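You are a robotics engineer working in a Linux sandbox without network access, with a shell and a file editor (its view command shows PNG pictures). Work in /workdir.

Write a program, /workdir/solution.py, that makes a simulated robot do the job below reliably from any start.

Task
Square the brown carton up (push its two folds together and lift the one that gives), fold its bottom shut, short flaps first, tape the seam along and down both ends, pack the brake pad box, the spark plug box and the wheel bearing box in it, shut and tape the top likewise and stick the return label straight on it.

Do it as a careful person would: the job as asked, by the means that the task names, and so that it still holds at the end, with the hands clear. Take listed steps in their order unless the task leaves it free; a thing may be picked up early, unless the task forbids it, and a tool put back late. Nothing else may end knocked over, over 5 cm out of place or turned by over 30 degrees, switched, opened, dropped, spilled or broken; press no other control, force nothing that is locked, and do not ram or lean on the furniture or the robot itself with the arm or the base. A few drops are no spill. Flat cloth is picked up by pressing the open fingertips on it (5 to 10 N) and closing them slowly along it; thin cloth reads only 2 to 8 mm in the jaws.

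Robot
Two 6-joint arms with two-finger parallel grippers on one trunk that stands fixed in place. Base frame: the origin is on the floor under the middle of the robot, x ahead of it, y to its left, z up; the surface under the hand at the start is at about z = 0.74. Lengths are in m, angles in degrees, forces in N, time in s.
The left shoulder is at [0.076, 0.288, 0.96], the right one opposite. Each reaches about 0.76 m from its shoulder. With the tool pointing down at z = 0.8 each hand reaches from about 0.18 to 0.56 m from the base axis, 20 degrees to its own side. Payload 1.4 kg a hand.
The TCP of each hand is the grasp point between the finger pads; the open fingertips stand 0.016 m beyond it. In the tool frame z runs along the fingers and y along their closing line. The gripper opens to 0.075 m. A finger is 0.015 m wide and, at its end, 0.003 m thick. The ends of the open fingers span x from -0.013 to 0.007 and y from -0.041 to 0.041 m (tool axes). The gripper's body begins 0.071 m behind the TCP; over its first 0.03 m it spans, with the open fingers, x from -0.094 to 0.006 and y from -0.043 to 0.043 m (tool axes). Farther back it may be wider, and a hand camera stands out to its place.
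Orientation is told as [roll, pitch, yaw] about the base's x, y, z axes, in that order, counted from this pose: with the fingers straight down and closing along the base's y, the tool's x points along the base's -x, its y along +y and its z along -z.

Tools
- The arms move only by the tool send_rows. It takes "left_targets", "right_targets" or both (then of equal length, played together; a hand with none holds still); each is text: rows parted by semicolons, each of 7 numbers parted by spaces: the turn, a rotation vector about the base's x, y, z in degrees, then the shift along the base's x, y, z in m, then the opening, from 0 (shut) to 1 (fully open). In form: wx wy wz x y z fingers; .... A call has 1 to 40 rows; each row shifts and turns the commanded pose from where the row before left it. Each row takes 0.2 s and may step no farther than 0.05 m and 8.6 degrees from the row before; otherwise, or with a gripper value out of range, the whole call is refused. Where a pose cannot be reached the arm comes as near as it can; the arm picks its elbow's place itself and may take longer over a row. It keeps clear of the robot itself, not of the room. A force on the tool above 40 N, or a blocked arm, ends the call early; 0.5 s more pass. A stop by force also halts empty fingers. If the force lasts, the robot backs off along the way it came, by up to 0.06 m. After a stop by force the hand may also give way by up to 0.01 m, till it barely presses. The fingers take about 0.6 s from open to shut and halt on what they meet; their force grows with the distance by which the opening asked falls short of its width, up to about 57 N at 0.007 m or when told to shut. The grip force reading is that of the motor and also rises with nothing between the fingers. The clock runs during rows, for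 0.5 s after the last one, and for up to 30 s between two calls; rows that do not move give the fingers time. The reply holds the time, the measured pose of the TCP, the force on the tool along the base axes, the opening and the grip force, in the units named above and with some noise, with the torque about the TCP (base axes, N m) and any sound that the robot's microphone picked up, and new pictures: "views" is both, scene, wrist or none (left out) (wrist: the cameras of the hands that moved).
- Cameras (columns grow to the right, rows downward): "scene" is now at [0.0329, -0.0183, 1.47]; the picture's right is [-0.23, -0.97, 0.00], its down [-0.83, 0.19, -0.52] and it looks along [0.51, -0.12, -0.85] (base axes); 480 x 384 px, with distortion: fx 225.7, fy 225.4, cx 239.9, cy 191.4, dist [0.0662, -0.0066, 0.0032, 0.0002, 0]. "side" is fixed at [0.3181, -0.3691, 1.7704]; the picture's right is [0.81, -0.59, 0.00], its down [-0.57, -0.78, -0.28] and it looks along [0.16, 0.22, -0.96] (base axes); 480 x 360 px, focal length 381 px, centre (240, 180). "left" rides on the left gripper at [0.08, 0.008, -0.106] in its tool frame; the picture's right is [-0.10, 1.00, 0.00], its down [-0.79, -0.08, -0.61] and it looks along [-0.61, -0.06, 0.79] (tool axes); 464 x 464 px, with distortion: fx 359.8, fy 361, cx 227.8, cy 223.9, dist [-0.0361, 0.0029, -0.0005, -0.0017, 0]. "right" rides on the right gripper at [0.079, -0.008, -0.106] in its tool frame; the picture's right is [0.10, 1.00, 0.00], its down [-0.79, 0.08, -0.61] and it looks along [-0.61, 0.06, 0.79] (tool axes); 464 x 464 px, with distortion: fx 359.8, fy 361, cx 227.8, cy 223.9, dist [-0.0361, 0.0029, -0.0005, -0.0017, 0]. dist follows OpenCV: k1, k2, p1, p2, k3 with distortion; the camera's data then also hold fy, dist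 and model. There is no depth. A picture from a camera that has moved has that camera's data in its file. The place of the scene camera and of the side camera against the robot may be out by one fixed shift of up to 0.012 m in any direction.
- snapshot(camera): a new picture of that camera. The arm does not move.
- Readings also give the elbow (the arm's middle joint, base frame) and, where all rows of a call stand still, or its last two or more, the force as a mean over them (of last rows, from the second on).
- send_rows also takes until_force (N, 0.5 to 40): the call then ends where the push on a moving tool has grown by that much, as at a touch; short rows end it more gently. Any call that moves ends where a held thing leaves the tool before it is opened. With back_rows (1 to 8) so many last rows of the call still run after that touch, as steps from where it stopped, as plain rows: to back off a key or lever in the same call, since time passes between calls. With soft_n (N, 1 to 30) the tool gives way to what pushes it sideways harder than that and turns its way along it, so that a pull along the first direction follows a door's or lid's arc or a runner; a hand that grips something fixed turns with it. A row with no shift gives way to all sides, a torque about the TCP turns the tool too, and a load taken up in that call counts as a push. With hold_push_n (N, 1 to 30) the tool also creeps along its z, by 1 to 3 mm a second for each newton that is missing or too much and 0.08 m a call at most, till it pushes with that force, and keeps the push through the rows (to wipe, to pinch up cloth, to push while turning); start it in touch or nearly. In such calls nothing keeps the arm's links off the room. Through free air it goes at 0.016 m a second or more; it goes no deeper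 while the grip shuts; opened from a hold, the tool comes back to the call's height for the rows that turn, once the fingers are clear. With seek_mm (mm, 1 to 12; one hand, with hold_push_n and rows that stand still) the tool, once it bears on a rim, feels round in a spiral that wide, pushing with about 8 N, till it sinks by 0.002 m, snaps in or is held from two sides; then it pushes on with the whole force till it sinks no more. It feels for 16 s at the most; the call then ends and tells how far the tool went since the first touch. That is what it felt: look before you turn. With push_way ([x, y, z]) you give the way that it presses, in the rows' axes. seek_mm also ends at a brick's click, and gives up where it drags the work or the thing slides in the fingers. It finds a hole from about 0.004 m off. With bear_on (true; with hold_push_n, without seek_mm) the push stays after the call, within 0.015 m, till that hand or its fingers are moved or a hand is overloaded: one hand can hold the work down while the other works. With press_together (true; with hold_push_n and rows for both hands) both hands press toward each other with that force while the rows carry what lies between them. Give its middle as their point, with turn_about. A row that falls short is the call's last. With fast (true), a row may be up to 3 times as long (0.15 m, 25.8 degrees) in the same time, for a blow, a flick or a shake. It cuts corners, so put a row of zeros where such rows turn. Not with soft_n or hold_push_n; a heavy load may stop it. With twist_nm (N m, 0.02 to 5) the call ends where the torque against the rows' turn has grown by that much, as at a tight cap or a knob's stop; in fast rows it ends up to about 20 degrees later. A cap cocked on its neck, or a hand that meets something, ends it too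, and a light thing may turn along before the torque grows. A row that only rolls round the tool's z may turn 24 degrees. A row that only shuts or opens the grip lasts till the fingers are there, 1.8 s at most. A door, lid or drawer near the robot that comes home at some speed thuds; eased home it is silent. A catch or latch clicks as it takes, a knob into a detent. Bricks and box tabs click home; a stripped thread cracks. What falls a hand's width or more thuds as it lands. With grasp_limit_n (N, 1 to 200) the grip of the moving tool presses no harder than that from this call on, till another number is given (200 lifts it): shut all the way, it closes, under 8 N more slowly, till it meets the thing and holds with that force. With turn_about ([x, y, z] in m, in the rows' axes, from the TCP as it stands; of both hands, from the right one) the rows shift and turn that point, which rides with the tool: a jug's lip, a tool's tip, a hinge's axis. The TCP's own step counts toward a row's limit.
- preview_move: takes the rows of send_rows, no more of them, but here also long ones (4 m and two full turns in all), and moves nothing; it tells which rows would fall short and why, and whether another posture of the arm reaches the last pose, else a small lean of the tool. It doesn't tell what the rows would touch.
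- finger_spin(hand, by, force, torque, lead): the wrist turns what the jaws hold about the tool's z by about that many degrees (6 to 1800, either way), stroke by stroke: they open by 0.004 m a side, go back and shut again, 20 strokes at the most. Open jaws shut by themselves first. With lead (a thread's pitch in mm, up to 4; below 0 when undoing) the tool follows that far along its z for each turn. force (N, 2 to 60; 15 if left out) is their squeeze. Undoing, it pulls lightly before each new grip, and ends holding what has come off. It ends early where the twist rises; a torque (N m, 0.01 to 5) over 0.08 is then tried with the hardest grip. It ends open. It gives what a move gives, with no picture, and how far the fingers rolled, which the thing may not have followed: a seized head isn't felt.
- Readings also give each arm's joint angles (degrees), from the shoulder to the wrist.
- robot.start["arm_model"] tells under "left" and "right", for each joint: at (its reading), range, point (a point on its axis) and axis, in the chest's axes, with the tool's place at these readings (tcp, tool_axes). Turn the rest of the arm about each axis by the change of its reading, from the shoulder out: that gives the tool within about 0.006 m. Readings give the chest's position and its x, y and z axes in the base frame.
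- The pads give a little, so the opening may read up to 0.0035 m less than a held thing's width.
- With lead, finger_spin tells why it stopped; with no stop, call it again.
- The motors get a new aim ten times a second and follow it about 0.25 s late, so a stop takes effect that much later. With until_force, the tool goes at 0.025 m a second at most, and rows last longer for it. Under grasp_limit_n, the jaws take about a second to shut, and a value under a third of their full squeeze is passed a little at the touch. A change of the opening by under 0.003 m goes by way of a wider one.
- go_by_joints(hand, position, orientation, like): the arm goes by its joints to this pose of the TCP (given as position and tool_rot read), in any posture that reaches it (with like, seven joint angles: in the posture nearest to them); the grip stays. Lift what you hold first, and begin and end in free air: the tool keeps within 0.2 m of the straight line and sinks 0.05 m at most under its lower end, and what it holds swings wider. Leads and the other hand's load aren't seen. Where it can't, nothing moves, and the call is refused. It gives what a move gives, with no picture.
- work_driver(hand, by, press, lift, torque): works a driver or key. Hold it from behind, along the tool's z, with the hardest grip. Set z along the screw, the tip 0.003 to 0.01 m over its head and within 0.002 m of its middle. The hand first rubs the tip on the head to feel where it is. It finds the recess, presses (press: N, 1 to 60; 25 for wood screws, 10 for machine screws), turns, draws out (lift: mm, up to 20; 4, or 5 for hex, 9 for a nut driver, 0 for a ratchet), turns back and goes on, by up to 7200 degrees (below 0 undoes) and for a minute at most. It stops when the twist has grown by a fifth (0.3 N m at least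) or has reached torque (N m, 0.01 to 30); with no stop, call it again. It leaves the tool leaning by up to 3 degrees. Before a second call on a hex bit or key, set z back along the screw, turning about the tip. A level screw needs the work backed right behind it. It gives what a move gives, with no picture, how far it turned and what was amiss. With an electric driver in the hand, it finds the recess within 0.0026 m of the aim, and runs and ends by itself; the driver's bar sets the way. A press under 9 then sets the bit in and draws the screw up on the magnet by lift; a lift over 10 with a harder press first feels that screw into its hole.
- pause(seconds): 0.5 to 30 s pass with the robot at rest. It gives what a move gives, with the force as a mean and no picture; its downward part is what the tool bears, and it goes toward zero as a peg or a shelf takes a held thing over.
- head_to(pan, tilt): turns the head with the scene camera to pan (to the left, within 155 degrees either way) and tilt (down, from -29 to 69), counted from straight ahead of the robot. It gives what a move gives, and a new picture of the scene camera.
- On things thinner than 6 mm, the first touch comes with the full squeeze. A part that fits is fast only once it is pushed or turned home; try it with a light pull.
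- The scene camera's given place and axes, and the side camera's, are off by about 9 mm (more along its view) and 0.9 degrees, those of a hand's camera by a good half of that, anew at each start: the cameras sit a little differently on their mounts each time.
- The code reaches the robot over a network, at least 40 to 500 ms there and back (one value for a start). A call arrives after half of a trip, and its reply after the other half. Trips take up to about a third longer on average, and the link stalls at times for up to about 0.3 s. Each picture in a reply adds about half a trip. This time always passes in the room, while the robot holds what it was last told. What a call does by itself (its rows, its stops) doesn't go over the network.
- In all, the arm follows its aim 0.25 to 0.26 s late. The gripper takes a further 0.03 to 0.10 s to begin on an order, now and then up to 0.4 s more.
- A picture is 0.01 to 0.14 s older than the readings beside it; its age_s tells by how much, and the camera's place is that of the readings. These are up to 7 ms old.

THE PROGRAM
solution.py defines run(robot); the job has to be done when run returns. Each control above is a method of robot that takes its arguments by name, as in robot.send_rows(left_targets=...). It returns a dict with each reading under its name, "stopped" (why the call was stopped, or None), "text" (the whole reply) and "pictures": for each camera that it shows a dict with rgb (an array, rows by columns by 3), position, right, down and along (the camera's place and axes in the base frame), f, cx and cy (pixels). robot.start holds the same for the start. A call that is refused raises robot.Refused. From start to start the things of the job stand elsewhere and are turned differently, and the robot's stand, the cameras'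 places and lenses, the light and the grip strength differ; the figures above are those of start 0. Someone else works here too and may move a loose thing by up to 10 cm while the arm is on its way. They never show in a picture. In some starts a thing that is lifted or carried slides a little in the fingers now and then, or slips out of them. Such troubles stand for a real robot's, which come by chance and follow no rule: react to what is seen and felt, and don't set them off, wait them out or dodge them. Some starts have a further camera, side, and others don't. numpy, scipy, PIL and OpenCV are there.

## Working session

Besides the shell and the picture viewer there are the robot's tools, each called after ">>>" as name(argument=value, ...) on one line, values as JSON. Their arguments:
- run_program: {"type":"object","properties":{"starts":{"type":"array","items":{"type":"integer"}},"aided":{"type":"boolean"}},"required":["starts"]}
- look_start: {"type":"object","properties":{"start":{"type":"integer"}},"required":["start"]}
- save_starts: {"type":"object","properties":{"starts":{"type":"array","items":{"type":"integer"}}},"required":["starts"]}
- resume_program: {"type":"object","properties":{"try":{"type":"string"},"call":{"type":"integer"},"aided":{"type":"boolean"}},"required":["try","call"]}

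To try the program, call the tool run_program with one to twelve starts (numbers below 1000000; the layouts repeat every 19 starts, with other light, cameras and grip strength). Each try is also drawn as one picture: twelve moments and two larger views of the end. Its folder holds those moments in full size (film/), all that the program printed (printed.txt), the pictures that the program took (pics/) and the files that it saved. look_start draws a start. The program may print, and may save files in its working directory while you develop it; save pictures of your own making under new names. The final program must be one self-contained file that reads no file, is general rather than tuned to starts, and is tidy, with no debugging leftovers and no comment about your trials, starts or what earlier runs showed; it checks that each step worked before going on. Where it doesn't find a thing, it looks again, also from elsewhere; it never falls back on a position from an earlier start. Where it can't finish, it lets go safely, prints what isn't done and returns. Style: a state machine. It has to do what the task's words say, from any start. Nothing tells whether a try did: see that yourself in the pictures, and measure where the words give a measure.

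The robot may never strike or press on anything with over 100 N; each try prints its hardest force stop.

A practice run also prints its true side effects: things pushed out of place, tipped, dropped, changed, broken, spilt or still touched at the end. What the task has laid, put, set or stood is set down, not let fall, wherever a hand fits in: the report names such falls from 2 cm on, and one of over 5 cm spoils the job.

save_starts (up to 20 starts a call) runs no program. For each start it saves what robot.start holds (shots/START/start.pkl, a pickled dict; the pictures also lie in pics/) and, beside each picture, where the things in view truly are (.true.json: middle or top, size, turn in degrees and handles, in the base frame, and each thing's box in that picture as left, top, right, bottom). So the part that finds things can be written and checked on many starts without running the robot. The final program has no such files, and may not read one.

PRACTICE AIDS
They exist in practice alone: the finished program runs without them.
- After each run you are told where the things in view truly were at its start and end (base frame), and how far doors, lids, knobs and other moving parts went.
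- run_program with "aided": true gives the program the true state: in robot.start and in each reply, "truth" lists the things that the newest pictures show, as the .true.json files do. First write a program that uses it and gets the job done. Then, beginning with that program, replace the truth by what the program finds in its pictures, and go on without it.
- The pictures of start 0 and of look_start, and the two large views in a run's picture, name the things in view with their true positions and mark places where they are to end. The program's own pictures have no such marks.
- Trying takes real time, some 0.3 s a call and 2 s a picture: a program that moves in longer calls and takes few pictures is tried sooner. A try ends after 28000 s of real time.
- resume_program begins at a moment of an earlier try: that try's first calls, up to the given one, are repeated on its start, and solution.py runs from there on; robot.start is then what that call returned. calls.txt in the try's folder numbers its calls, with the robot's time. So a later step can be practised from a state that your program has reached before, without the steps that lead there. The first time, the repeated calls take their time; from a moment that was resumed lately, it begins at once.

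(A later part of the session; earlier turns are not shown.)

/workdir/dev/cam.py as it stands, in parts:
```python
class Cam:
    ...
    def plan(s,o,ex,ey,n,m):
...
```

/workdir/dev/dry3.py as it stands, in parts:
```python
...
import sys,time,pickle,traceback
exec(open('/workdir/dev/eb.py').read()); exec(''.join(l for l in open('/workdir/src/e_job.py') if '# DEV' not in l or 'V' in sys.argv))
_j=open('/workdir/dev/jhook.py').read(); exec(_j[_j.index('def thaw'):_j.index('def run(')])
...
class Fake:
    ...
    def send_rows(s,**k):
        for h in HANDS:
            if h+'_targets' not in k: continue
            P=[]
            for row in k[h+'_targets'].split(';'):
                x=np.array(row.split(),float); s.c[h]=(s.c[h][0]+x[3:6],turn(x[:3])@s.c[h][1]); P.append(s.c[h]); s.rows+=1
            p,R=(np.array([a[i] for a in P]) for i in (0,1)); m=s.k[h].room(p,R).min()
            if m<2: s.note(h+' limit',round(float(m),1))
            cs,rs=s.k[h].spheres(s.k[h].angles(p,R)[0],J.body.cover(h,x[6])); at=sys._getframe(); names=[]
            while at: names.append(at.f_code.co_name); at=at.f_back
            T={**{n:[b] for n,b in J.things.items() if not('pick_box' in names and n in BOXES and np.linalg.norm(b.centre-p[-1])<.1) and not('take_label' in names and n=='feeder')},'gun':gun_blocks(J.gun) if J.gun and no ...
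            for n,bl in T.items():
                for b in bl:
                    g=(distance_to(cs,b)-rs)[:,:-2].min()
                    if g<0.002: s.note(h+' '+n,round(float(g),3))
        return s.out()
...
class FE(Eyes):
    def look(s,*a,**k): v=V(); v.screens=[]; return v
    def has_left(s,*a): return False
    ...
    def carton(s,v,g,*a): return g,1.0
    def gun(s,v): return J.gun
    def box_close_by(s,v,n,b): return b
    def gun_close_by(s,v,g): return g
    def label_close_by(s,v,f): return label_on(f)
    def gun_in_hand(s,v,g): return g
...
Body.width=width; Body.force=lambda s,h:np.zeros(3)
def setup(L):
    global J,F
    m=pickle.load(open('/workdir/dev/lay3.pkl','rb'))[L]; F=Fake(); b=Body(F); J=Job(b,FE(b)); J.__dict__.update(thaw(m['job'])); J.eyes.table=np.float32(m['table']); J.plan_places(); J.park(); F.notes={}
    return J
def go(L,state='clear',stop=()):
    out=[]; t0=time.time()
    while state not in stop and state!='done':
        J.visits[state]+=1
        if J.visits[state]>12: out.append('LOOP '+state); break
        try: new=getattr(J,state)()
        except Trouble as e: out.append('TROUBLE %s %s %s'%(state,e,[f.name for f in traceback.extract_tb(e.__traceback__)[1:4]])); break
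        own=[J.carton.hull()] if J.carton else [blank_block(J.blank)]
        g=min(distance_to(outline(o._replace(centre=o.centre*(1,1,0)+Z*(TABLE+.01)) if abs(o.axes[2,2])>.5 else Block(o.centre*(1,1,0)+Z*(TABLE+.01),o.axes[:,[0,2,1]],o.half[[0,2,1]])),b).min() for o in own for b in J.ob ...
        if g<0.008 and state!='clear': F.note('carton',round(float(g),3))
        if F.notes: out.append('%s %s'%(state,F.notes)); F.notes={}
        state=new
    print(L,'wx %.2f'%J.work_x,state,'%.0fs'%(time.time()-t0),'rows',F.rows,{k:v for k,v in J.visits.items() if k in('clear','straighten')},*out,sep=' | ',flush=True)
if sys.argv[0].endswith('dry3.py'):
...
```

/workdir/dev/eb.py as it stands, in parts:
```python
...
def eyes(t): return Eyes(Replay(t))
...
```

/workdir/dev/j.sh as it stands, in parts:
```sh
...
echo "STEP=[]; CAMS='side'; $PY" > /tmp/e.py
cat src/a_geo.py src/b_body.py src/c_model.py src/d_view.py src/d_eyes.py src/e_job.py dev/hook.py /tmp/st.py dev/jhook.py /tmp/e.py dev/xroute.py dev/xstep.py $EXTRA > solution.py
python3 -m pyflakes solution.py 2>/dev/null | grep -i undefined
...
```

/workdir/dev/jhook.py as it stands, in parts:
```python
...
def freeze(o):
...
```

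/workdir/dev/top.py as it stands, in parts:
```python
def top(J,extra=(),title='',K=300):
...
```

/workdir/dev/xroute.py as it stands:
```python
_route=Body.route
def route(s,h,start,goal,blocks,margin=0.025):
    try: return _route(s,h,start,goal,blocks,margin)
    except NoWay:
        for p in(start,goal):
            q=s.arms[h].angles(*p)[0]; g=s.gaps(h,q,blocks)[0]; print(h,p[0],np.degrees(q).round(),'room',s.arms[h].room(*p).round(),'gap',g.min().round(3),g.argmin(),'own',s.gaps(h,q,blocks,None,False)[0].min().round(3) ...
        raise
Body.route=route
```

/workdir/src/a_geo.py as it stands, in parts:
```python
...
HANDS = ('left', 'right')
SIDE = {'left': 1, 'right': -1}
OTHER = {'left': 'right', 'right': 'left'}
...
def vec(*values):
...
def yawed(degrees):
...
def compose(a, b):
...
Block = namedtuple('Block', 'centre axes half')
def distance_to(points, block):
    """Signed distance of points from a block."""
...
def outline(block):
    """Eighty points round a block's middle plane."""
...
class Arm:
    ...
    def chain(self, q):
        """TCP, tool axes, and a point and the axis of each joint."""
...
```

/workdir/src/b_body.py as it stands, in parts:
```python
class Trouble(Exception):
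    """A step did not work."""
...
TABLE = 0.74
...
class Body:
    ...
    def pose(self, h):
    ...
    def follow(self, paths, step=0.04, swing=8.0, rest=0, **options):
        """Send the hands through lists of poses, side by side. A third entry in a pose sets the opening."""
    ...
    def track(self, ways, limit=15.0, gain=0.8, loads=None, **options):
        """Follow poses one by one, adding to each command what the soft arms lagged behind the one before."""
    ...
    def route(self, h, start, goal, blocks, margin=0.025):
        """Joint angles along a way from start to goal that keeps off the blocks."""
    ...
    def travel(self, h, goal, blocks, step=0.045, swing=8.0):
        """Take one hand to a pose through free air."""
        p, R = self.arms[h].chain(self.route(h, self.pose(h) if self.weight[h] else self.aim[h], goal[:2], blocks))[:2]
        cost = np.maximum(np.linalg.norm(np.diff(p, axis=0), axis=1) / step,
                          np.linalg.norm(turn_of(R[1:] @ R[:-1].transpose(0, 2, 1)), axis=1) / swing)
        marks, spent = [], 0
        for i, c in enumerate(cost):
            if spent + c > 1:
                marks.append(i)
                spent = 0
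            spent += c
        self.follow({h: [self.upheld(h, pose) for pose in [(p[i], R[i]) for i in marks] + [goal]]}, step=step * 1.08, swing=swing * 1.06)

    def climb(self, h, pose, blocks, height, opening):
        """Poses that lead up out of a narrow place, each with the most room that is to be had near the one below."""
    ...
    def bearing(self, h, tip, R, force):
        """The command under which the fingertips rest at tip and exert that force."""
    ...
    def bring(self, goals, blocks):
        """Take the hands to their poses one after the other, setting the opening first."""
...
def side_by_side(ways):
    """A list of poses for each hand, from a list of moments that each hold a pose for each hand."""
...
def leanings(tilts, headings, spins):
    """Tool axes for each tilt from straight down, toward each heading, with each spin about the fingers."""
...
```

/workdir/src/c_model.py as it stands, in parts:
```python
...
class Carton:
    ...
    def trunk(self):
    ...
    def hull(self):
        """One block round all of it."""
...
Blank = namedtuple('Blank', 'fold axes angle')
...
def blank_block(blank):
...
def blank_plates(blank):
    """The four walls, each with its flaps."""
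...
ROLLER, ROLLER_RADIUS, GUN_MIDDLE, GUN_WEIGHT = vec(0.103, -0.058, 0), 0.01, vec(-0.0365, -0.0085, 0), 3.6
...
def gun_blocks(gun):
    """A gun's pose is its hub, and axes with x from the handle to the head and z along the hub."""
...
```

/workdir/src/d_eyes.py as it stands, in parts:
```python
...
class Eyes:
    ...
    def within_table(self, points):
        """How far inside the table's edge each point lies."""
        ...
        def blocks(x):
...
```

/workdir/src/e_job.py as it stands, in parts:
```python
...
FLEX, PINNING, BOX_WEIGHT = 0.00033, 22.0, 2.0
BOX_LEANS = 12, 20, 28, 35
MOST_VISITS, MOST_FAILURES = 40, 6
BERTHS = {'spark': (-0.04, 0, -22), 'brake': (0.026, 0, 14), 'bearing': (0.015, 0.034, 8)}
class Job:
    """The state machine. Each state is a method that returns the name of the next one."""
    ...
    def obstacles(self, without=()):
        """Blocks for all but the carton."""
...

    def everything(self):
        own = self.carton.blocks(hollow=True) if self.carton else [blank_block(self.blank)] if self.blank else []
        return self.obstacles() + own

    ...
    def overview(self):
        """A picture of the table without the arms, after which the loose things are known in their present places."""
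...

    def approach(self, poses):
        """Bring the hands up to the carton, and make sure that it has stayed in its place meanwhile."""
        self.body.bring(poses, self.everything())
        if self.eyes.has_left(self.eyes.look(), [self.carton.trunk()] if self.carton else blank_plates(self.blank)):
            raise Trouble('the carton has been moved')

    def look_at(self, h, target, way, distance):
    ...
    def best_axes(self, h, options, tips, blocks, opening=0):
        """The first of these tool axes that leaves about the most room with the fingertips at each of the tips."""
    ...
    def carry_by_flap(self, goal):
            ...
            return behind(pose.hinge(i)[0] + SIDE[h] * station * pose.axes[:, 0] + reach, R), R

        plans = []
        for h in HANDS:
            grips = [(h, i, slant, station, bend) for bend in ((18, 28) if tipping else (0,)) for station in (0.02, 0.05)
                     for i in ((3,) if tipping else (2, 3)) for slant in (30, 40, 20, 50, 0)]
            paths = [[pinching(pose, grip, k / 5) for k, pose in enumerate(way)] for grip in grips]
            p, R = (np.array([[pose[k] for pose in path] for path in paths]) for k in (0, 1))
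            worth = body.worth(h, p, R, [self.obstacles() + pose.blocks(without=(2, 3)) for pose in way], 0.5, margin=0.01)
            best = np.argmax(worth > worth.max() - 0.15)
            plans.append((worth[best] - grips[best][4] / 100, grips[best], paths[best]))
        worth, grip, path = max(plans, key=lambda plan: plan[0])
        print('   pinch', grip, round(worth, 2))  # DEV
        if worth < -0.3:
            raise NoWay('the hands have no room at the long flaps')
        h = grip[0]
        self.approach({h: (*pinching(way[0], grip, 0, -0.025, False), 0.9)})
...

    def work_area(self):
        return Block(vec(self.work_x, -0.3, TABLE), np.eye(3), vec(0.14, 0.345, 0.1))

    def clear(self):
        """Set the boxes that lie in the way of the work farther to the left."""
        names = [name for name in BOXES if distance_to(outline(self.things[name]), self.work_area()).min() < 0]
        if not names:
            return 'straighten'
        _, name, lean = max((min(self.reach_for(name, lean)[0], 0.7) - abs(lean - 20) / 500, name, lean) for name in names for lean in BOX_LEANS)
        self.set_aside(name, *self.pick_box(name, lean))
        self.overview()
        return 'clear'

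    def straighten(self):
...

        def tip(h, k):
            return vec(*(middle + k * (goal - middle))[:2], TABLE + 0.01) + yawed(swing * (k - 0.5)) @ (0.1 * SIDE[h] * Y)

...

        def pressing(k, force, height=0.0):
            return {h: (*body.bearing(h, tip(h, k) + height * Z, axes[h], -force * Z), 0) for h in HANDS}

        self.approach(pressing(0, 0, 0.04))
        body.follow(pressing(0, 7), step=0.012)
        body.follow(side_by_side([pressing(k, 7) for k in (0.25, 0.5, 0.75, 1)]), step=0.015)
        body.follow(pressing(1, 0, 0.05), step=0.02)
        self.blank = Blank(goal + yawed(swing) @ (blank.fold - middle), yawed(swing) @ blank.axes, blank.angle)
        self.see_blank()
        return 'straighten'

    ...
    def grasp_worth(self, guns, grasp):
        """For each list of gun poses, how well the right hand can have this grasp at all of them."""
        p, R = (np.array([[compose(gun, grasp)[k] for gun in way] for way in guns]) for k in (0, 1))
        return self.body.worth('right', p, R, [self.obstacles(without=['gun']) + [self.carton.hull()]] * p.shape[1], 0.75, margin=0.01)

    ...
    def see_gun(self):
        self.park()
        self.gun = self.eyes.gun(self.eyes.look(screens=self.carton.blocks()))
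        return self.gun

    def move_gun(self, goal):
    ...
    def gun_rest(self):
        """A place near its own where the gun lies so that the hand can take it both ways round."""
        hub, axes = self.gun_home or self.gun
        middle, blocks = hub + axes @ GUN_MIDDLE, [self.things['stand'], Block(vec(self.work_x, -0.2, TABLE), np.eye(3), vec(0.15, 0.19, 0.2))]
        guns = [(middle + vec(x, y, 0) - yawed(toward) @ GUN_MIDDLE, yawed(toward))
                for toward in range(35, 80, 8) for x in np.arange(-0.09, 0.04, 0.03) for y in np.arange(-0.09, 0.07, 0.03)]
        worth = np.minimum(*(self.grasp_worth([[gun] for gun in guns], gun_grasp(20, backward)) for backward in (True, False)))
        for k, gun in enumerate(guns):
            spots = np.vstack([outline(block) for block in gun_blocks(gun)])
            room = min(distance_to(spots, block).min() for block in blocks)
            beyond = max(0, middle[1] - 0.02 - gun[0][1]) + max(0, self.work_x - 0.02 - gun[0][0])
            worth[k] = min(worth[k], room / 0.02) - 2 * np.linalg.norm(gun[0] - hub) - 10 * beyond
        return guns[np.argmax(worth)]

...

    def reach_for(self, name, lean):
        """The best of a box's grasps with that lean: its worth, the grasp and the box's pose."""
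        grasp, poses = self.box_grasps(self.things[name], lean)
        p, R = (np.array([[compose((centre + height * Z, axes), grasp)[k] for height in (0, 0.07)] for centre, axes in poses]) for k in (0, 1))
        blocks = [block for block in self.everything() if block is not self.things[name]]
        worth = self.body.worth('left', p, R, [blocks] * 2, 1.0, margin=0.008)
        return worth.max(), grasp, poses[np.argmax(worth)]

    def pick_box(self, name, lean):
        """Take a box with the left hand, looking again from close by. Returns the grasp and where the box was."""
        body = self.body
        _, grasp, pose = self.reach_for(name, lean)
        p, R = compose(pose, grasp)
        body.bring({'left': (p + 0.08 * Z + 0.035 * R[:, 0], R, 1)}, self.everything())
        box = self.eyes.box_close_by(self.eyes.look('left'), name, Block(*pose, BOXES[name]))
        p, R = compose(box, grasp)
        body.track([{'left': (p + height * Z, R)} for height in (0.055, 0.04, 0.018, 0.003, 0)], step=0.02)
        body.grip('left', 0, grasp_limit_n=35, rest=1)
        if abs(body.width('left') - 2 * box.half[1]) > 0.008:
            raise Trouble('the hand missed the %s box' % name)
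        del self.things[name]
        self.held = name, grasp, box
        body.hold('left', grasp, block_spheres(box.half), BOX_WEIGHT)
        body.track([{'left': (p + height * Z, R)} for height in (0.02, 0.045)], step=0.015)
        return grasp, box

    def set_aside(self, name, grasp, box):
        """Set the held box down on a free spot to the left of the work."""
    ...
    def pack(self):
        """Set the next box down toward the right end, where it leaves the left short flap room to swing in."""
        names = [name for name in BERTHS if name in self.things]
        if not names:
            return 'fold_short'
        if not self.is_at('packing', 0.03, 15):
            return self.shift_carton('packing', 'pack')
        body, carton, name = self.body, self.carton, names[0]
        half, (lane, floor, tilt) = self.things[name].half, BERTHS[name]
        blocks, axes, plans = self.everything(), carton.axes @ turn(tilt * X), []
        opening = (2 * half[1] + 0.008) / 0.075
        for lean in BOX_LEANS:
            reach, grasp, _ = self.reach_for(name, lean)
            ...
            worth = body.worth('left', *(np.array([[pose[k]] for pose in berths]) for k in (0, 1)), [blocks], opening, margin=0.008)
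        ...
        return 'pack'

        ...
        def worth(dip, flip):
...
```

View /workdir/v/a.png

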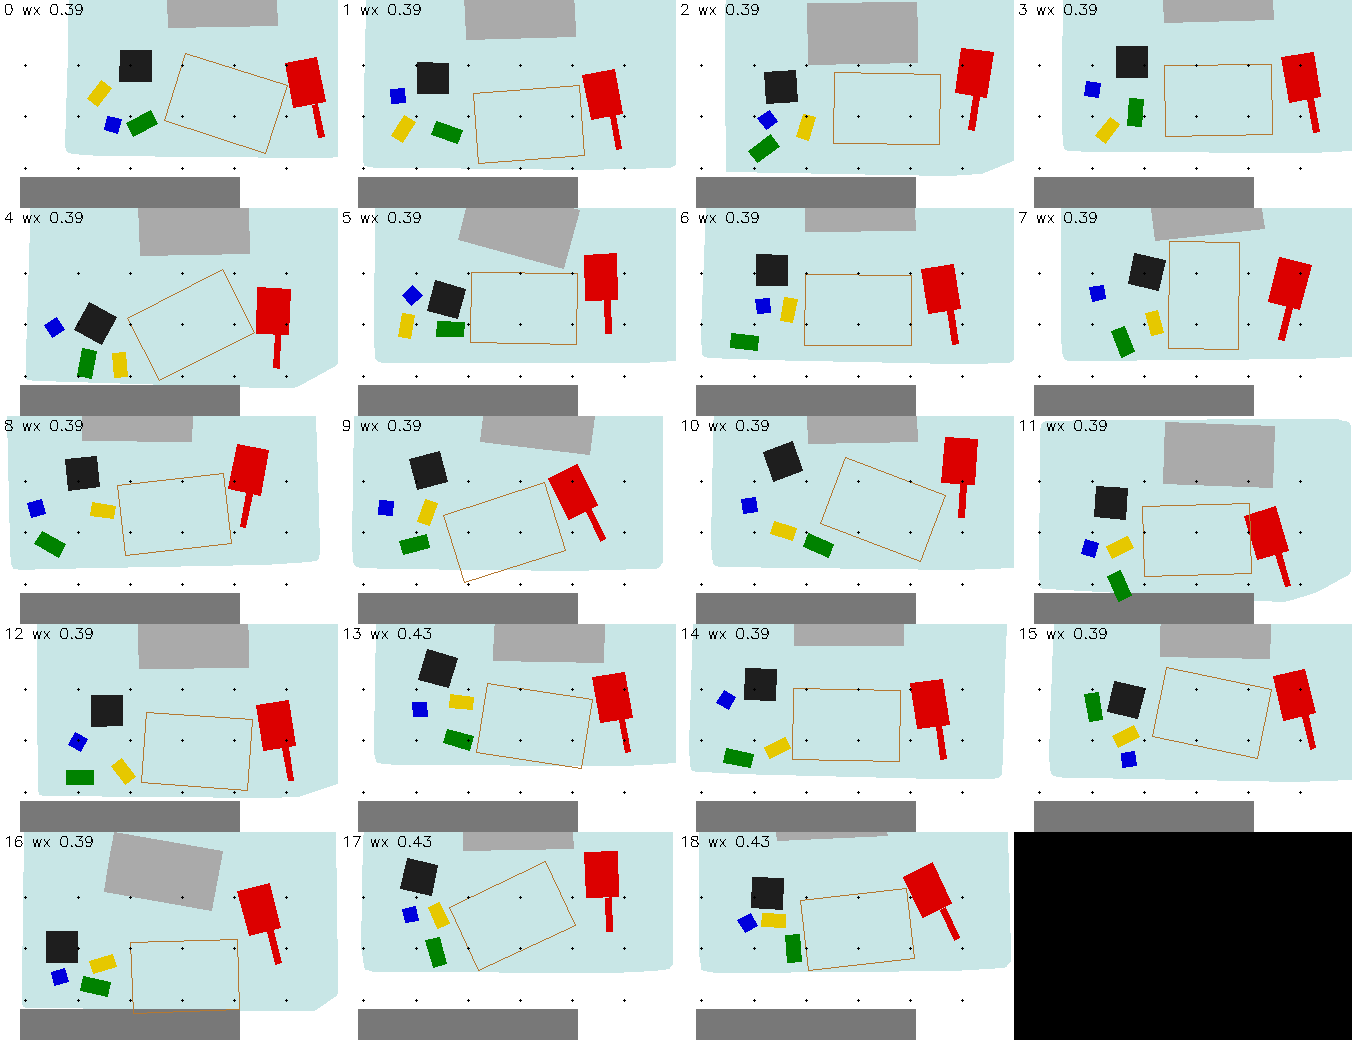

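```bash
cd /workdir && cp -r src src_098 && python3 - <<'E'
import re
def sub(f,a,b,n=1):
    s=open(f).read(); assert s.count(a)>=1,(f,a); assert n!=1 or s.count(a)==1,(f,a,s.count(a)); open(f,'w').write(s.replace(a,b))
J='src/e_job.py'; B='src/b_body.py'
# travel fallback
sub(B,'''        """Take one hand to a pose through free air."""
        p, R = self.arms[h].chain(self.route(h, self.pose(h) if self.weight[h] else self.aim[h], goal[:2], blocks))[:2]
''','''        """Take one hand to a pose through free air; into a narrow place, from above."""
        start, descent = self.pose(h) if self.weight[h] else self.aim[h], []
        try:
            q = self.route(h, start, goal[:2], blocks)
        except NoWay:
            descent = self.climb(h, goal[:2], blocks, goal[0][2] + 0.05, None)[:0:-1]
            q = self.route(h, start, descent[0], blocks)
        p, R = self.arms[h].chain(q)[:2]
''')
sub(B,"for pose in [(p[i], R[i]) for i in marks] + [goal]]}","for pose in [(p[i], R[i]) for i in marks] + descent + [goal]]}")
# approach with watched
sub(J,'''    def approach(self, poses):
        """Bring the hands up to the carton, and make sure that it has stayed in its place meanwhile."""
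        self.body.bring(poses, self.everything())
        if self.eyes.has_left(self.eyes.look(), [self.carton.trunk()] if self.carton else blank_plates(self.blank)):
            raise Trouble('the carton has been moved')
''','''    def approach(self, poses, watched=None):
        """Bring the hands up to the carton or another thing, and make sure that it has stayed in its place meanwhile."""
        self.body.bring(poses, self.everything())
        if self.eyes.has_left(self.eyes.look(), watched or ([self.carton.trunk()] if self.carton else blank_plates(self.blank))):
            raise Trouble('the thing that the hands came for has been moved')

    def drag(self, ways, axes, watched=None):
        """Press the fingertips on a thing and draw it along their ways, pulling the harder the more they lag."""
        body, pull = self.body, {h: 0 * Z for h in ways}

        def pressing(k, force, height=0.0):
            return {h: (*body.bearing(h, ways[h][k] + height * Z, axes[h], pull[h] - force * Z), 0) for h in ways}

        self.approach(pressing(0, 0, 0.04), watched)
        body.track([pressing(0, 0, 0.025), pressing(0, 0, 0.015)], step=0.015)
        body.follow(pressing(0, 7), step=0.012)
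        ways, last = {h: way + (body.tip(h) - way[0]) * (1, 1, 0) for h, way in ways.items()}, len(ways[min(ways)]) - 1
        for k in [*range(1, last), *[last] * 4]:
            body.follow(pressing(k, 7), step=0.015)
            misses = {h: (ways[h][k] - body.tip(h)) * (1, 1, 0) for h in ways}
            print('   miss', k, [(1e3 * m[:2]).round().tolist() for m in misses.values()])  # DEV
            if k == last and max(map(np.linalg.norm, misses.values())) < 0.006:
                break
            pull = {h: np.clip(pull[h] + 70 * misses[h], -8, 8) for h in ways}
        ways, pull = {h: [ways[h][last] - misses[h]] for h in ways}, {h: 0 * Z for h in ways}
        body.follow(side_by_side([pressing(0, 4), pressing(0, 0, 0.05)]), step=0.02)

    def loosen(self, h, blocks, top, worth):
        """Draw a thing that a hand cannot grasp to where it can. top is a spot on it, and worth rates each shift."""
        others = [block for block in self.everything() if not any(np.array_equal(block.centre, own.centre) for own in blocks)]
        rim, plans = np.vstack([outline(block) * (1, 1, 0) + (TABLE + 0.005) * Z for block in blocks]), []

        def room(shift):
            return min(self.eyes.within_table(rim[::4] + shift).min(), *(distance_to(rim + shift, block).min() for block in others))

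        for shift in [far * yawed(angle)[:, 0] for far in (0.035, 0.06, 0.09) for angle in range(0, 360, 30)]:
            lack = min(room(k * shift) - min(room(0 * shift) + 0.01 * k, 0.01) for k in (0.3, 0.6, 1))
            plans.append((min(worth(shift), 0.8) + 100 * min(lack, 0) - 3 * np.linalg.norm(shift), shift))
        shift = max(plans, key=lambda plan: plan[0])[1]
        print('   loosen', top.round(3), shift.round(3), max(plan[0] for plan in plans))  # DEV
        way = top + np.linspace(0, 1, 5)[:, None] * shift
        options = leanings((15, 30, 45, 60), range(-150, 181, 30), (0, 45, -45, 90, -90))
        self.drag({h: way}, {h: self.best_axes(h, options, way[::2], others)}, [block._replace(half=0.8 * block.half) for block in blocks])
''')
s=open(J).read()
a=s.index("        def tip(h, k):\n            return vec(*(middle + k"); b=s.index("        self.blank = Blank(goal + yawed(swing)")
s=s[:a]+'''        ways = {h: np.array([vec(*(middle + k * (goal - middle))[:2], TABLE + 0.01) + yawed(swing * (k - 0.5)) @ (0.1 * SIDE[h] * Y)
                             for k in np.linspace(0, 1, 7)]) for h in HANDS}
        options = {h: leanings((25, 35, 48), 10 - SIDE[h] * vec(50, 25, 75), (0, 45, -45, 90, -90)) for h in HANDS}
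        self.drag(ways, {h: self.best_axes(h, options[h], ways[h][::3], self.obstacles()) for h in HANDS})
'''+s[b:]
open(J,'w').write(s)
sub(J,'''        """Set the boxes that lie in the way of the work farther to the left."""
        names =''','''        """Set the tape gun farther to the right and the boxes farther to the left, if they lie in the way of the work."""
        if not self.gun_home and min(distance_to(outline(block), self.work_area(0.54)).min() for block in gun_blocks(self.gun)) < 0:
            self.move_gun(self.gun_rest())
            self.see_gun()
        names =''')
sub(J,'''    def work_area(self):
        return Block(vec(self.work_x, -0.3, TABLE), np.eye(3), vec(0.14, 0.345, 0.1))
''','''    def work_area(self, right=0.6, left=0.045):
        return Block(vec(self.work_x, (left - right) / 2, TABLE), np.eye(3), vec(0.14, (left + right) / 2, 0.1))
''')
sub(J,'''        _, name, lean = max((min(self.reach_for(name, lean)[0], 0.7) - abs(lean - 20) / 500, name, lean) for name in names for lean in BOX_LEANS)
        self.set_aside(name, *self.pick_box(name, lean))
        self.overview()
''','''        worth, name, lean = max((min(self.reach_for(name, lean)[0], 0.7) - abs(lean - 20) / 500, name, lean) for name in names for lean in BOX_LEANS)
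        if worth < ENOUGH:
            self.loosen_box(name)
        else:
            self.set_aside(name, *self.pick_box(name, lean))
            self.overview()
''')
sub(J,"BOX_LEANS = 12, 20, 28, 35\n","BOX_LEANS, ENOUGH = (12, 20, 28, 35), 0.4\n")
sub(J,'''    def reach_for(self, name, lean):
        """The best of a box's grasps with that lean: its worth, the grasp and the box's pose."""
''','''    def reach_for(self, name, lean, shift=0):
        """The best of a box's grasps with that lean: its worth, the grasp and the box's pose."""
''')
sub(J,"compose((centre + height * Z, axes), grasp)[k] for height in (0, 0.07)]","compose((centre + shift + height * Z, axes), grasp)[k] for height in (0, 0.07)]")
sub(J,'''    def pick_box(self, name, lean):''','''    def loosen_box(self, name):
        box = self.things[name]
        self.loosen('left', [box], box.centre + box.half[2] * Z, lambda shift: max(self.reach_for(name, lean, shift)[0] for lean in BOX_LEANS))
        self.things[name] = self.eyes.box(self.overview(), name)

    def pick_box(self, name, lean):''')
sub(J,'''        body, carton, name = self.body, self.carton, names[0]
''','''        body, carton, name = self.body, self.carton, names[0]
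        if max(self.reach_for(name, lean)[0] for lean in BOX_LEANS) < ENOUGH:
            self.loosen_box(name)
            return 'pack'
''')
# gun helpers without a carton
sub(J,"[self.obstacles(without=['gun']) + [self.carton.hull()]] * p.shape[1]","[self.obstacles(without=['gun']) + [self.bulk()]] * p.shape[1]")
sub(J,'''    def everything(self):''','''    def bulk(self):
        """One block round the carton."""
        return self.carton.hull() if self.carton else blank_block(self.blank)

    def everything(self):''')
sub(J,"self.eyes.look(screens=self.carton.blocks()))","self.eyes.look(screens=self.carton.blocks() if self.carton else ()))")
sub(J,"blocks = hub + axes @ GUN_MIDDLE, [self.things['stand'], Block(vec(self.work_x, -0.2, TABLE), np.eye(3), vec(0.15, 0.19, 0.2))]","blocks = hub + axes @ GUN_MIDDLE, [self.things['stand'], self.work_area(0.45), self.bulk()]")
sub(J,"for y in np.arange(-0.09, 0.07, 0.03)]\n        worth = np.minimum(*","for y in np.arange(-0.18, 0.07, 0.03)]\n        worth = np.minimum(*")
sub(J,"worth = body.worth(h, p, R, [self.obstacles() + pose.blocks(without=(2, 3)) for pose in way], 0.5, margin=0.01)",
      "worth = body.worth(h, p, R, [self.obstacles() + pose.blocks(without=(2, 3)) for pose in way], 0.5, [body.aim[OTHER[h]]] * len(way), 0.01)")
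E
python3 - <<'E'
s=open('/workdir/dev/dry3.py').read()
s=s.replace("    def box_close_by(s,v,n,b): return b\n","    def box_close_by(s,v,n,b): return b\n    def box(s,v,n): return J.things[n]\n")
s=s.replace("def setup(L):","""_drag=Job.drag
def drag(s,ways,axes,watched=None):
    _drag(s,ways,axes,watched)
    for n,b in s.things.items():
        if watched and np.allclose(b.centre,watched[0].centre): s.things[n]=b._replace(centre=b.centre+ways['left'][-1]-ways['left'][0]); s.visits['loosen']+=1
Job.drag=drag
def setup(L):""").replace("k in('clear','straighten')","k in('clear','straighten','loosen')").replace("not('pick_box' in names and","not({'pick_box','loosen'}&set(names) and")
open('/workdir/dev/dry3.py','w').write(s)
E
cat > dev/dryall.sh <<'E'
#!/bin/bash
cd /workdir; export OMP_NUM_THREADS=1
python3 dev/dry3.py ${A:-0,2,4,6,8,10,12,14,16,18} "$@" > /tmp/d0.txt 2>&1 &
python3 dev/dry3.py ${B:-1,3,5,7,9,11,13,15,17} "$@" > /tmp/d1.txt 2>&1; wait; cat /tmp/d0.txt /tmp/d1.txt | grep -v '^The label'
E
chmod +x dev/dryall.sh; time dev/dryall.sh fold_short
```

```text
0 | wx 0.39 | fold_short | 4s | rows | 666 | {'clear': 3, 'straighten': 2}
2 | wx 0.39 | fold_short | 5s | rows | 465 | {'clear': 2, 'straighten': 1}
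4 | wx 0.39 | fold_short | 7s | rows | 705 | {'clear': 3, 'loosen': 1, 'straighten': 2} | clear {'left deck': -0.022}
6 | wx 0.39 | fold_short | 2s | rows | 503 | {'clear': 2, 'straighten': 1}
8 | wx 0.39 | fold_short | 3s | rows | 556 | {'clear': 1, 'straighten': 2}
10 | wx 0.39 | fold_short | 4s | rows | 669 | {'clear': 3, 'straighten': 2}
12 | wx 0.39 | fold_short | 5s | rows | 531 | {'clear': 2, 'straighten': 1}
14 | wx 0.39 | fold_short | 3s | rows | 550 | {'clear': 1, 'straighten': 2}
16 | wx 0.39 | fold_short | 4s | rows | 557 | {'clear': 1, 'straighten': 2}
18 | wx 0.43 | fold_short | 3s | rows | 505 | {'clear': 2, 'straighten': 1}
1 | wx 0.39 | fold_short | 5s | rows | 511 | {'clear': 2, 'straighten': 1}
3 | wx 0.39 | fold_short | 2s | rows | 561 | {'clear': 2, 'straighten': 2}
5 | wx 0.39 | fold_short | 4s | rows | 703 | {'clear': 3, 'loosen': 1, 'straighten': 2} | stand_up {'left deck': 0.002}
7 | wx 0.39 | fold_short | 4s | rows | 927 | {'clear': 3, 'straighten': 4}
9 | wx 0.39 | fold_short | 2s | rows | 549 | {'clear': 1, 'straighten': 2}
11 | wx 0.39 | fold_short | 3s | rows | 497 | {'clear': 2, 'straighten': 1} | square {'left feeder': 0.001}
13 | wx 0.43 | fold_short | 4s | rows | 779 | {'clear': 4, 'loosen': 1, 'straighten': 2}
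15 | wx 0.39 | fold_short | 4s | rows | 691 | {'clear': 3, 'straighten': 2}
17 | wx 0.43 | fold_short | 3s | rows | 563 | {'clear': 1, 'straighten': 2}
real	0m40.249s
user	1m7.802s
sys	0m3.131s
```

```bash
cd /workdir && time dev/dryall.sh
```

```text
0 | wx 0.39 | done | 32s | rows | 3546 | {'clear': 3, 'straighten': 2}
2 | wx 0.39 | done | 36s | rows | 3421 | {'clear': 2, 'straighten': 1} | pack {'left deck': 0.002}
4 | wx 0.39 | pack | 28s | rows | 2237 | {'clear': 3, 'loosen': 4, 'straighten': 2} | clear {'left deck': -0.022} | TROUBLE pack no free way for the left hand ['pack', 'lower_box', 'travel']
6 | wx 0.39 | done | 34s | rows | 3498 | {'clear': 2, 'straighten': 1, 'loosen': 1}
8 | wx 0.39 | done | 32s | rows | 3448 | {'clear': 1, 'straighten': 2}
10 | wx 0.39 | done | 31s | rows | 3641 | {'clear': 3, 'straighten': 2}
12 | wx 0.39 | fold_short | 23s | rows | 2144 | {'clear': 2, 'straighten': 1} | TROUBLE fold_short no free way for the left hand ['fold_short', 'shift_carton', 'see_carton']
14 | wx 0.39 | done | 29s | rows | 3446 | {'clear': 1, 'straighten': 2}
16 | wx 0.39 | done | 39s | rows | 3673 | {'clear': 1, 'straighten': 2, 'loosen': 1} | take_label {'left limit': -27.6, 'left deck': -0.052}
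18 | wx 0.43 | done | 36s | rows | 3603 | {'clear': 2, 'straighten': 1, 'loosen': 3}
1 | wx 0.39 | done | 30s | rows | 3414 | {'clear': 2, 'straighten': 1}
3 | wx 0.39 | done | 30s | rows | 3481 | {'clear': 2, 'straighten': 2}
5 | wx 0.39 | done | 35s | rows | 3636 | {'clear': 3, 'loosen': 1, 'straighten': 2} | stand_up {'left deck': 0.002} | fold_short {'left feeder': 0.001}
7 | wx 0.39 | done | 36s | rows | 3828 | {'clear': 3, 'straighten': 4}
9 | wx 0.39 | done | 30s | rows | 3433 | {'clear': 1, 'straighten': 2}
11 | wx 0.39 | done | 36s | rows | 3610 | {'clear': 2, 'straighten': 1, 'loosen': 3} | square {'left feeder': 0.001} | pack {'left brake': 0.002} | take_gun {'left deck': -0.001}
13 | wx 0.43 | done | 29s | rows | 3691 | {'clear': 4, 'loosen': 1, 'straighten': 2}
15 | wx 0.39 | done | 34s | rows | 3627 | {'clear': 3, 'straighten': 2, 'loosen': 1} | pack {'left feeder': -0.003}
17 | wx 0.43 | done | 36s | rows | 3448 | {'clear': 1, 'straighten': 2}
real	5m19.020s
user	9m34.050s
sys	0m32.484s
```

```bash
cd /workdir && cat > /tmp/t.py <<'E'
import sys; sys.argv.append('V')
exec(open('/workdir/dev/dry3.py').read()); exec(open('/workdir/dev/top.py').read()); exec(open('/workdir/dev/xroute.py').read())
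ims=[]
for L in map(int,sys.argv[1].split(',')):
    J=setup(L); ims.append(top(J,title=str(L)))
    go(L,stop=['pack']); ims.append(top(J))
    pickle.dump(J.__dict__|{'body':None,'eyes':None} and {k:freeze(v) for k,v in J.__dict__.items() if k not in('body','eyes','visits','failures')},open('/tmp/p%d.pkl'%L,'wb')) if 0 else 0
    go(L,'pack',stop=['fold_long']); ims.append(top(J))
cv2.imwrite('/workdir/v/a%s.png'%sys.argv[2],np.vstack([np.hstack(ims[i:i+3]) for i in range(0,len(ims),3)])[:,:,::-1])
E
export OMP_NUM_THREADS=1; (python3 /tmp/t.py 4,12 0 > /tmp/o0 &  python3 /tmp/t.py 18,11 1 > /tmp/o1; wait); cat /tmp/o0 /tmp/o1 | grep -v -e miss -e ' pin ' -e ' tape ' | cut -c1-200; python3 -c "
import cv2,numpy as np; cv2.imwrite('v/a.png',np.vstack([cv2.imread('v/a%d.png'%i) for i in (0,1)]))"
```

```text
   loosen [0.246 0.039 0.766] [0.09 0.   0.  ] 0.21522069947836775
   aside spark [0.52  0.26  0.753] 1.0
   drag [ 0.399 -0.234] -27 -> [ 0.37 -0.25] -27 0.058
   pinch ('left', 3, 30, 0.02, 18) 0.82
left [0.17 0.55 1.02] [66. -3. 84. 84. -2. -6.] room 18.0 gap 0.171 52 own 0.171
left [ 0.196 -0.215  0.919] [-93.  43.  82.  -5.  58. -55.] room 22.0 gap -0.007 27 own 0.003
   clasp 1.4 [(array([-0.91, -0.  , -0.42]), 0.65), (array([ 0.91, -0.  , -0.42]), 0.65)] [0. 0. 0.]
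   clasp 0.8 [(array([-0.91, -0.  , -0.42]), 0.65), (array([ 0.47, -0.57, -0.68]), 0)] [0. 0. 0.]
   clasp 0.8 [(array([-0.91, -0.  , -0.42]), 0.65), (array([ 0.47, -0.57, -0.68]), 0)] [0. 0. 0.]
   clasp 0.4 [(array([-0.81,  0.51,  0.29]), 0), (array([0.57, 0.71, 0.41]), 0)] [ -0. -24.   0.]
   pinch ('left', 3, 30, 0.02, 18) 0.82
4 | wx 0.39 | pack | 21s | rows | 1933 | {'clear': 3, 'loosen': 1, 'straighten': 2} | clear {'left deck': -0.022}
   pack spark 20 [0.9 1. ]
   loosen [0.252 0.164 0.774] [0.045 0.078 0.   ] -0.23616953951514763
   loosen [0.297 0.242 0.774] [-0.    -0.035  0.   ] -0.07116953951514068
   loosen [0.297 0.207 0.774] [0.018 0.03  0.   ] 0.4980934894429323
   pack brake 20 [-0.48  0.5 ]
left [0.31  0.239 0.808] [-14.   3. 131.  26.   1.   4.] room 31.0 gap 0.011 43 own 0.011
left [ 0.375 -0.135  0.989] [-49.  53.  15.  84. -22. -18.] room 7.0 gap 0.047 54 own 0.047
left [0.31  0.239 0.808] [-14.   3. 131.  26.   1.   4.] room 31.0 gap 0.011 43 own 0.011
left [ 0.371 -0.132  1.049] [-48.  46.  15.  84. -23. -16.] room 7.0 gap 0.093 54 own 0.093
4 | wx 0.39 | pack | 6s | rows | 2237 | {'clear': 3, 'loosen': 4, 'straighten': 2} | TROUBLE pack no free way for the left hand ['pack', 'lower_box', 'travel']
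   aside spark [0.34  0.1   0.753] 0.7
   pinch ('left', 3, 30, 0.02, 18) 0.82
left [0.17 0.55 1.02] [66. -3. 84. 84. -2. -6.] room 18.0 gap 0.171 52 own 0.171
left [ 0.189 -0.211  0.919] [-93.  41.  88. -10.  55. -58.] room 25.0 gap 0.003 27 own 0.003
   clasp 1.4 [(array([-0.91, -0.  , -0.42]), 0.65), (array([ 0.91, -0.  , -0.42]), 0.65)] [0. 0. 0.]
   clasp 0.8 [(array([-0.91, -0.  , -0.42]), 0.65), (array([ 0.47, -0.57, -0.68]), 0)] [0. 0. 0.]
   clasp 0.8 [(array([-0.91, -0.  , -0.42]), 0.65), (array([ 0.47, -0.57, -0.68]), 0)] [0. 0. 0.]
   clasp 0.4 [(array([-0.81,  0.51,  0.29]), 0), (array([0.57, 0.71, 0.41]), 0)] [ -0. -24.   0.]
   pinch ('left', 3, 30, 0.02, 18) 0.82
12 | wx 0.39 | pack | 14s | rows | 1761 | {'clear': 2, 'straighten': 1}
   pack spark 20 [0.9 1. ]
   pack brake 28 [0.58 1.  ]
   pack bearing 35 [0.84 1.  ]
   clasp 1.4 [(array([-0.84, -0.09, -0.54]), 0.65), (array([ 0.75, -0.  , -0.66]), 0.65)] [0. 0. 0.]
left [0.406 0.038 0.796] [-23.  34. 107.   7. -51. -62.] room 29.0 gap 0.009 18 own 0.009
left [0.17 0.55 1.02] [66. -3. 84. 84. -2. -6.] room 18.0 gap 0.171 52 own 0.171
left [0.406 0.038 0.796] [-23.  34. 107.   7. -51. -62.] room 29.0 gap 0.009 18 own 0.009
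left [0.171 0.55  1.08 ] [67. -2. 69. 96. -2. -6.] room 6.0 gap 0.176 52 own 0.176
left [0.406 0.038 0.796] [-23.  34. 107.   7. -51. -62.] room 29.0 gap 0.009 18 own 0.009
left [0.17 0.55 1.02] [66. -3. 84. 84. -2. -6.] room 18.0 gap 0.171 52 own 0.171
left [0.406 0.038 0.796] [-23.  34. 107.   7. -51. -62.] room 29.0 gap 0.009 18 own 0.009
left [0.17  0.549 1.08 ] [66. -2. 69. 96. -2. -6.] room 6.0 gap 0.175 52 own 0.175
12 | wx 0.39 | fold_short | 8s | rows | 2144 | {'clear': 2, 'straighten': 1} | TROUBLE fold_short no free way for the left hand ['fold_short', 'shift_carton', 'see_carton']
   aside brake [0.4   0.1   0.757] 0.76
   pinch ('left', 3, 40, 0.02, 18) 0.82
   clasp 1.4 [(array([-0.84, -0.09, -0.54]), 0.65), (array([ 0.91, -0.  , -0.42]), 0.65)] [0. 0. 0.]
   clasp 0.66 [(array([-0.84, -0.09, -0.54]), 0.65), (array([ 0.47, -0.68, -0.57]), 0)] [0. 0. 0.]
   clasp 0.66 [(array([-0.91, -0.  , -0.42]), 0.65), (array([ 0.47, -0.68, -0.57]), 0)] [0. 0. 0.]
   clasp 0.4 [(array([-0.81,  0.55,  0.2 ]), 0), (array([0.57, 0.77, 0.28]), 0)] [ -0. -24.   0.]
   pinch ('left', 3, 30, 0.02, 18) 0.82
18 | wx 0.43 | pack | 17s | rows | 1741 | {'clear': 2, 'straighten': 1}
   loosen [0.51  0.125 0.766] [-0.03   0.017  0.   ] -0.7571703018424512
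   loosen [0.48  0.142 0.766] [-0.078  0.045  0.   ] -0.6948859502025078
   pack spark 20 [0.9 1. ]
   loosen [0.4   0.1   0.774] [0.03  0.017 0.   ] 0.6950000000000001
   pack brake 35 [0.15 1.  ]
   pack bearing 35 [0.84 1.  ]
   clasp 1.4 [(array([-0.84, -0.  , -0.54]), 0.65), (array([ 0.84, -0.  , -0.54]), 0.65)] [0. 0. 0.]
18 | wx 0.43 | fold_long | 9s | rows | 2545 | {'clear': 2, 'straighten': 1, 'loosen': 3}
   aside spark [0.34  0.1   0.753] 0.76
   pinch ('left', 3, 30, 0.02, 18) 0.82
left [0.17 0.55 1.02] [66. -3. 84. 84. -2. -6.] room 18.0 gap 0.171 52 own 0.171
left [ 0.198 -0.174  0.919] [-93.  37.  93.  -8.  59. -53.] room 21.0 gap 0.003 25 own 0.003
   clasp 1.4 [(array([-0.91, -0.  , -0.42]), 0.65), (array([ 0.91, -0.  , -0.42]), 0.65)] [0. 0. 0.]
   clasp 0.8 [(array([-0.91, -0.  , -0.42]), 0.65), (array([ 0.47, -0.57, -0.68]), 0)] [0. 0. 0.]
   clasp 0.8 [(array([-0.91, -0.  , -0.42]), 0.65), (array([ 0.57, -0.71, -0.41]), 0)] [0. 0. 0.]
   clasp 0.4 [(array([-0.81,  0.51,  0.29]), 0), (array([0.57, 0.71, 0.41]), 0)] [ -0. -24.   0.]
   pinch ('left', 3, 30, 0.02, 18) 0.82
11 | wx 0.39 | pack | 17s | rows | 1731 | {'clear': 2, 'straighten': 1} | square {'left feeder': 0.001}
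   pack spark 28 [0.75 0.66]
   loosen [0.196 0.095 0.774] [0.06 0.   0.  ] -0.06733109598832045
   loosen [0.256 0.095 0.774] [0.    0.035 0.   ] 0.2540477826696397
   loosen [0.256 0.13  0.774] [ 0.052 -0.03   0.   ] 0.5661427936449344
   pack brake 20 [-0.04 -0.53]
   pack bearing 20 [0.77 1.  ]
   clasp 1.4 [(array([-0.84, -0.09, -0.54]), 0.65), (array([ 0.75, -0.  , -0.66]), 0.65)] [0. 0. 0.]
11 | wx 0.39 | fold_long | 7s | rows | 2549 | {'clear': 2, 'straighten': 1, 'loosen': 3} | pack {'left brake': 0.002}
```

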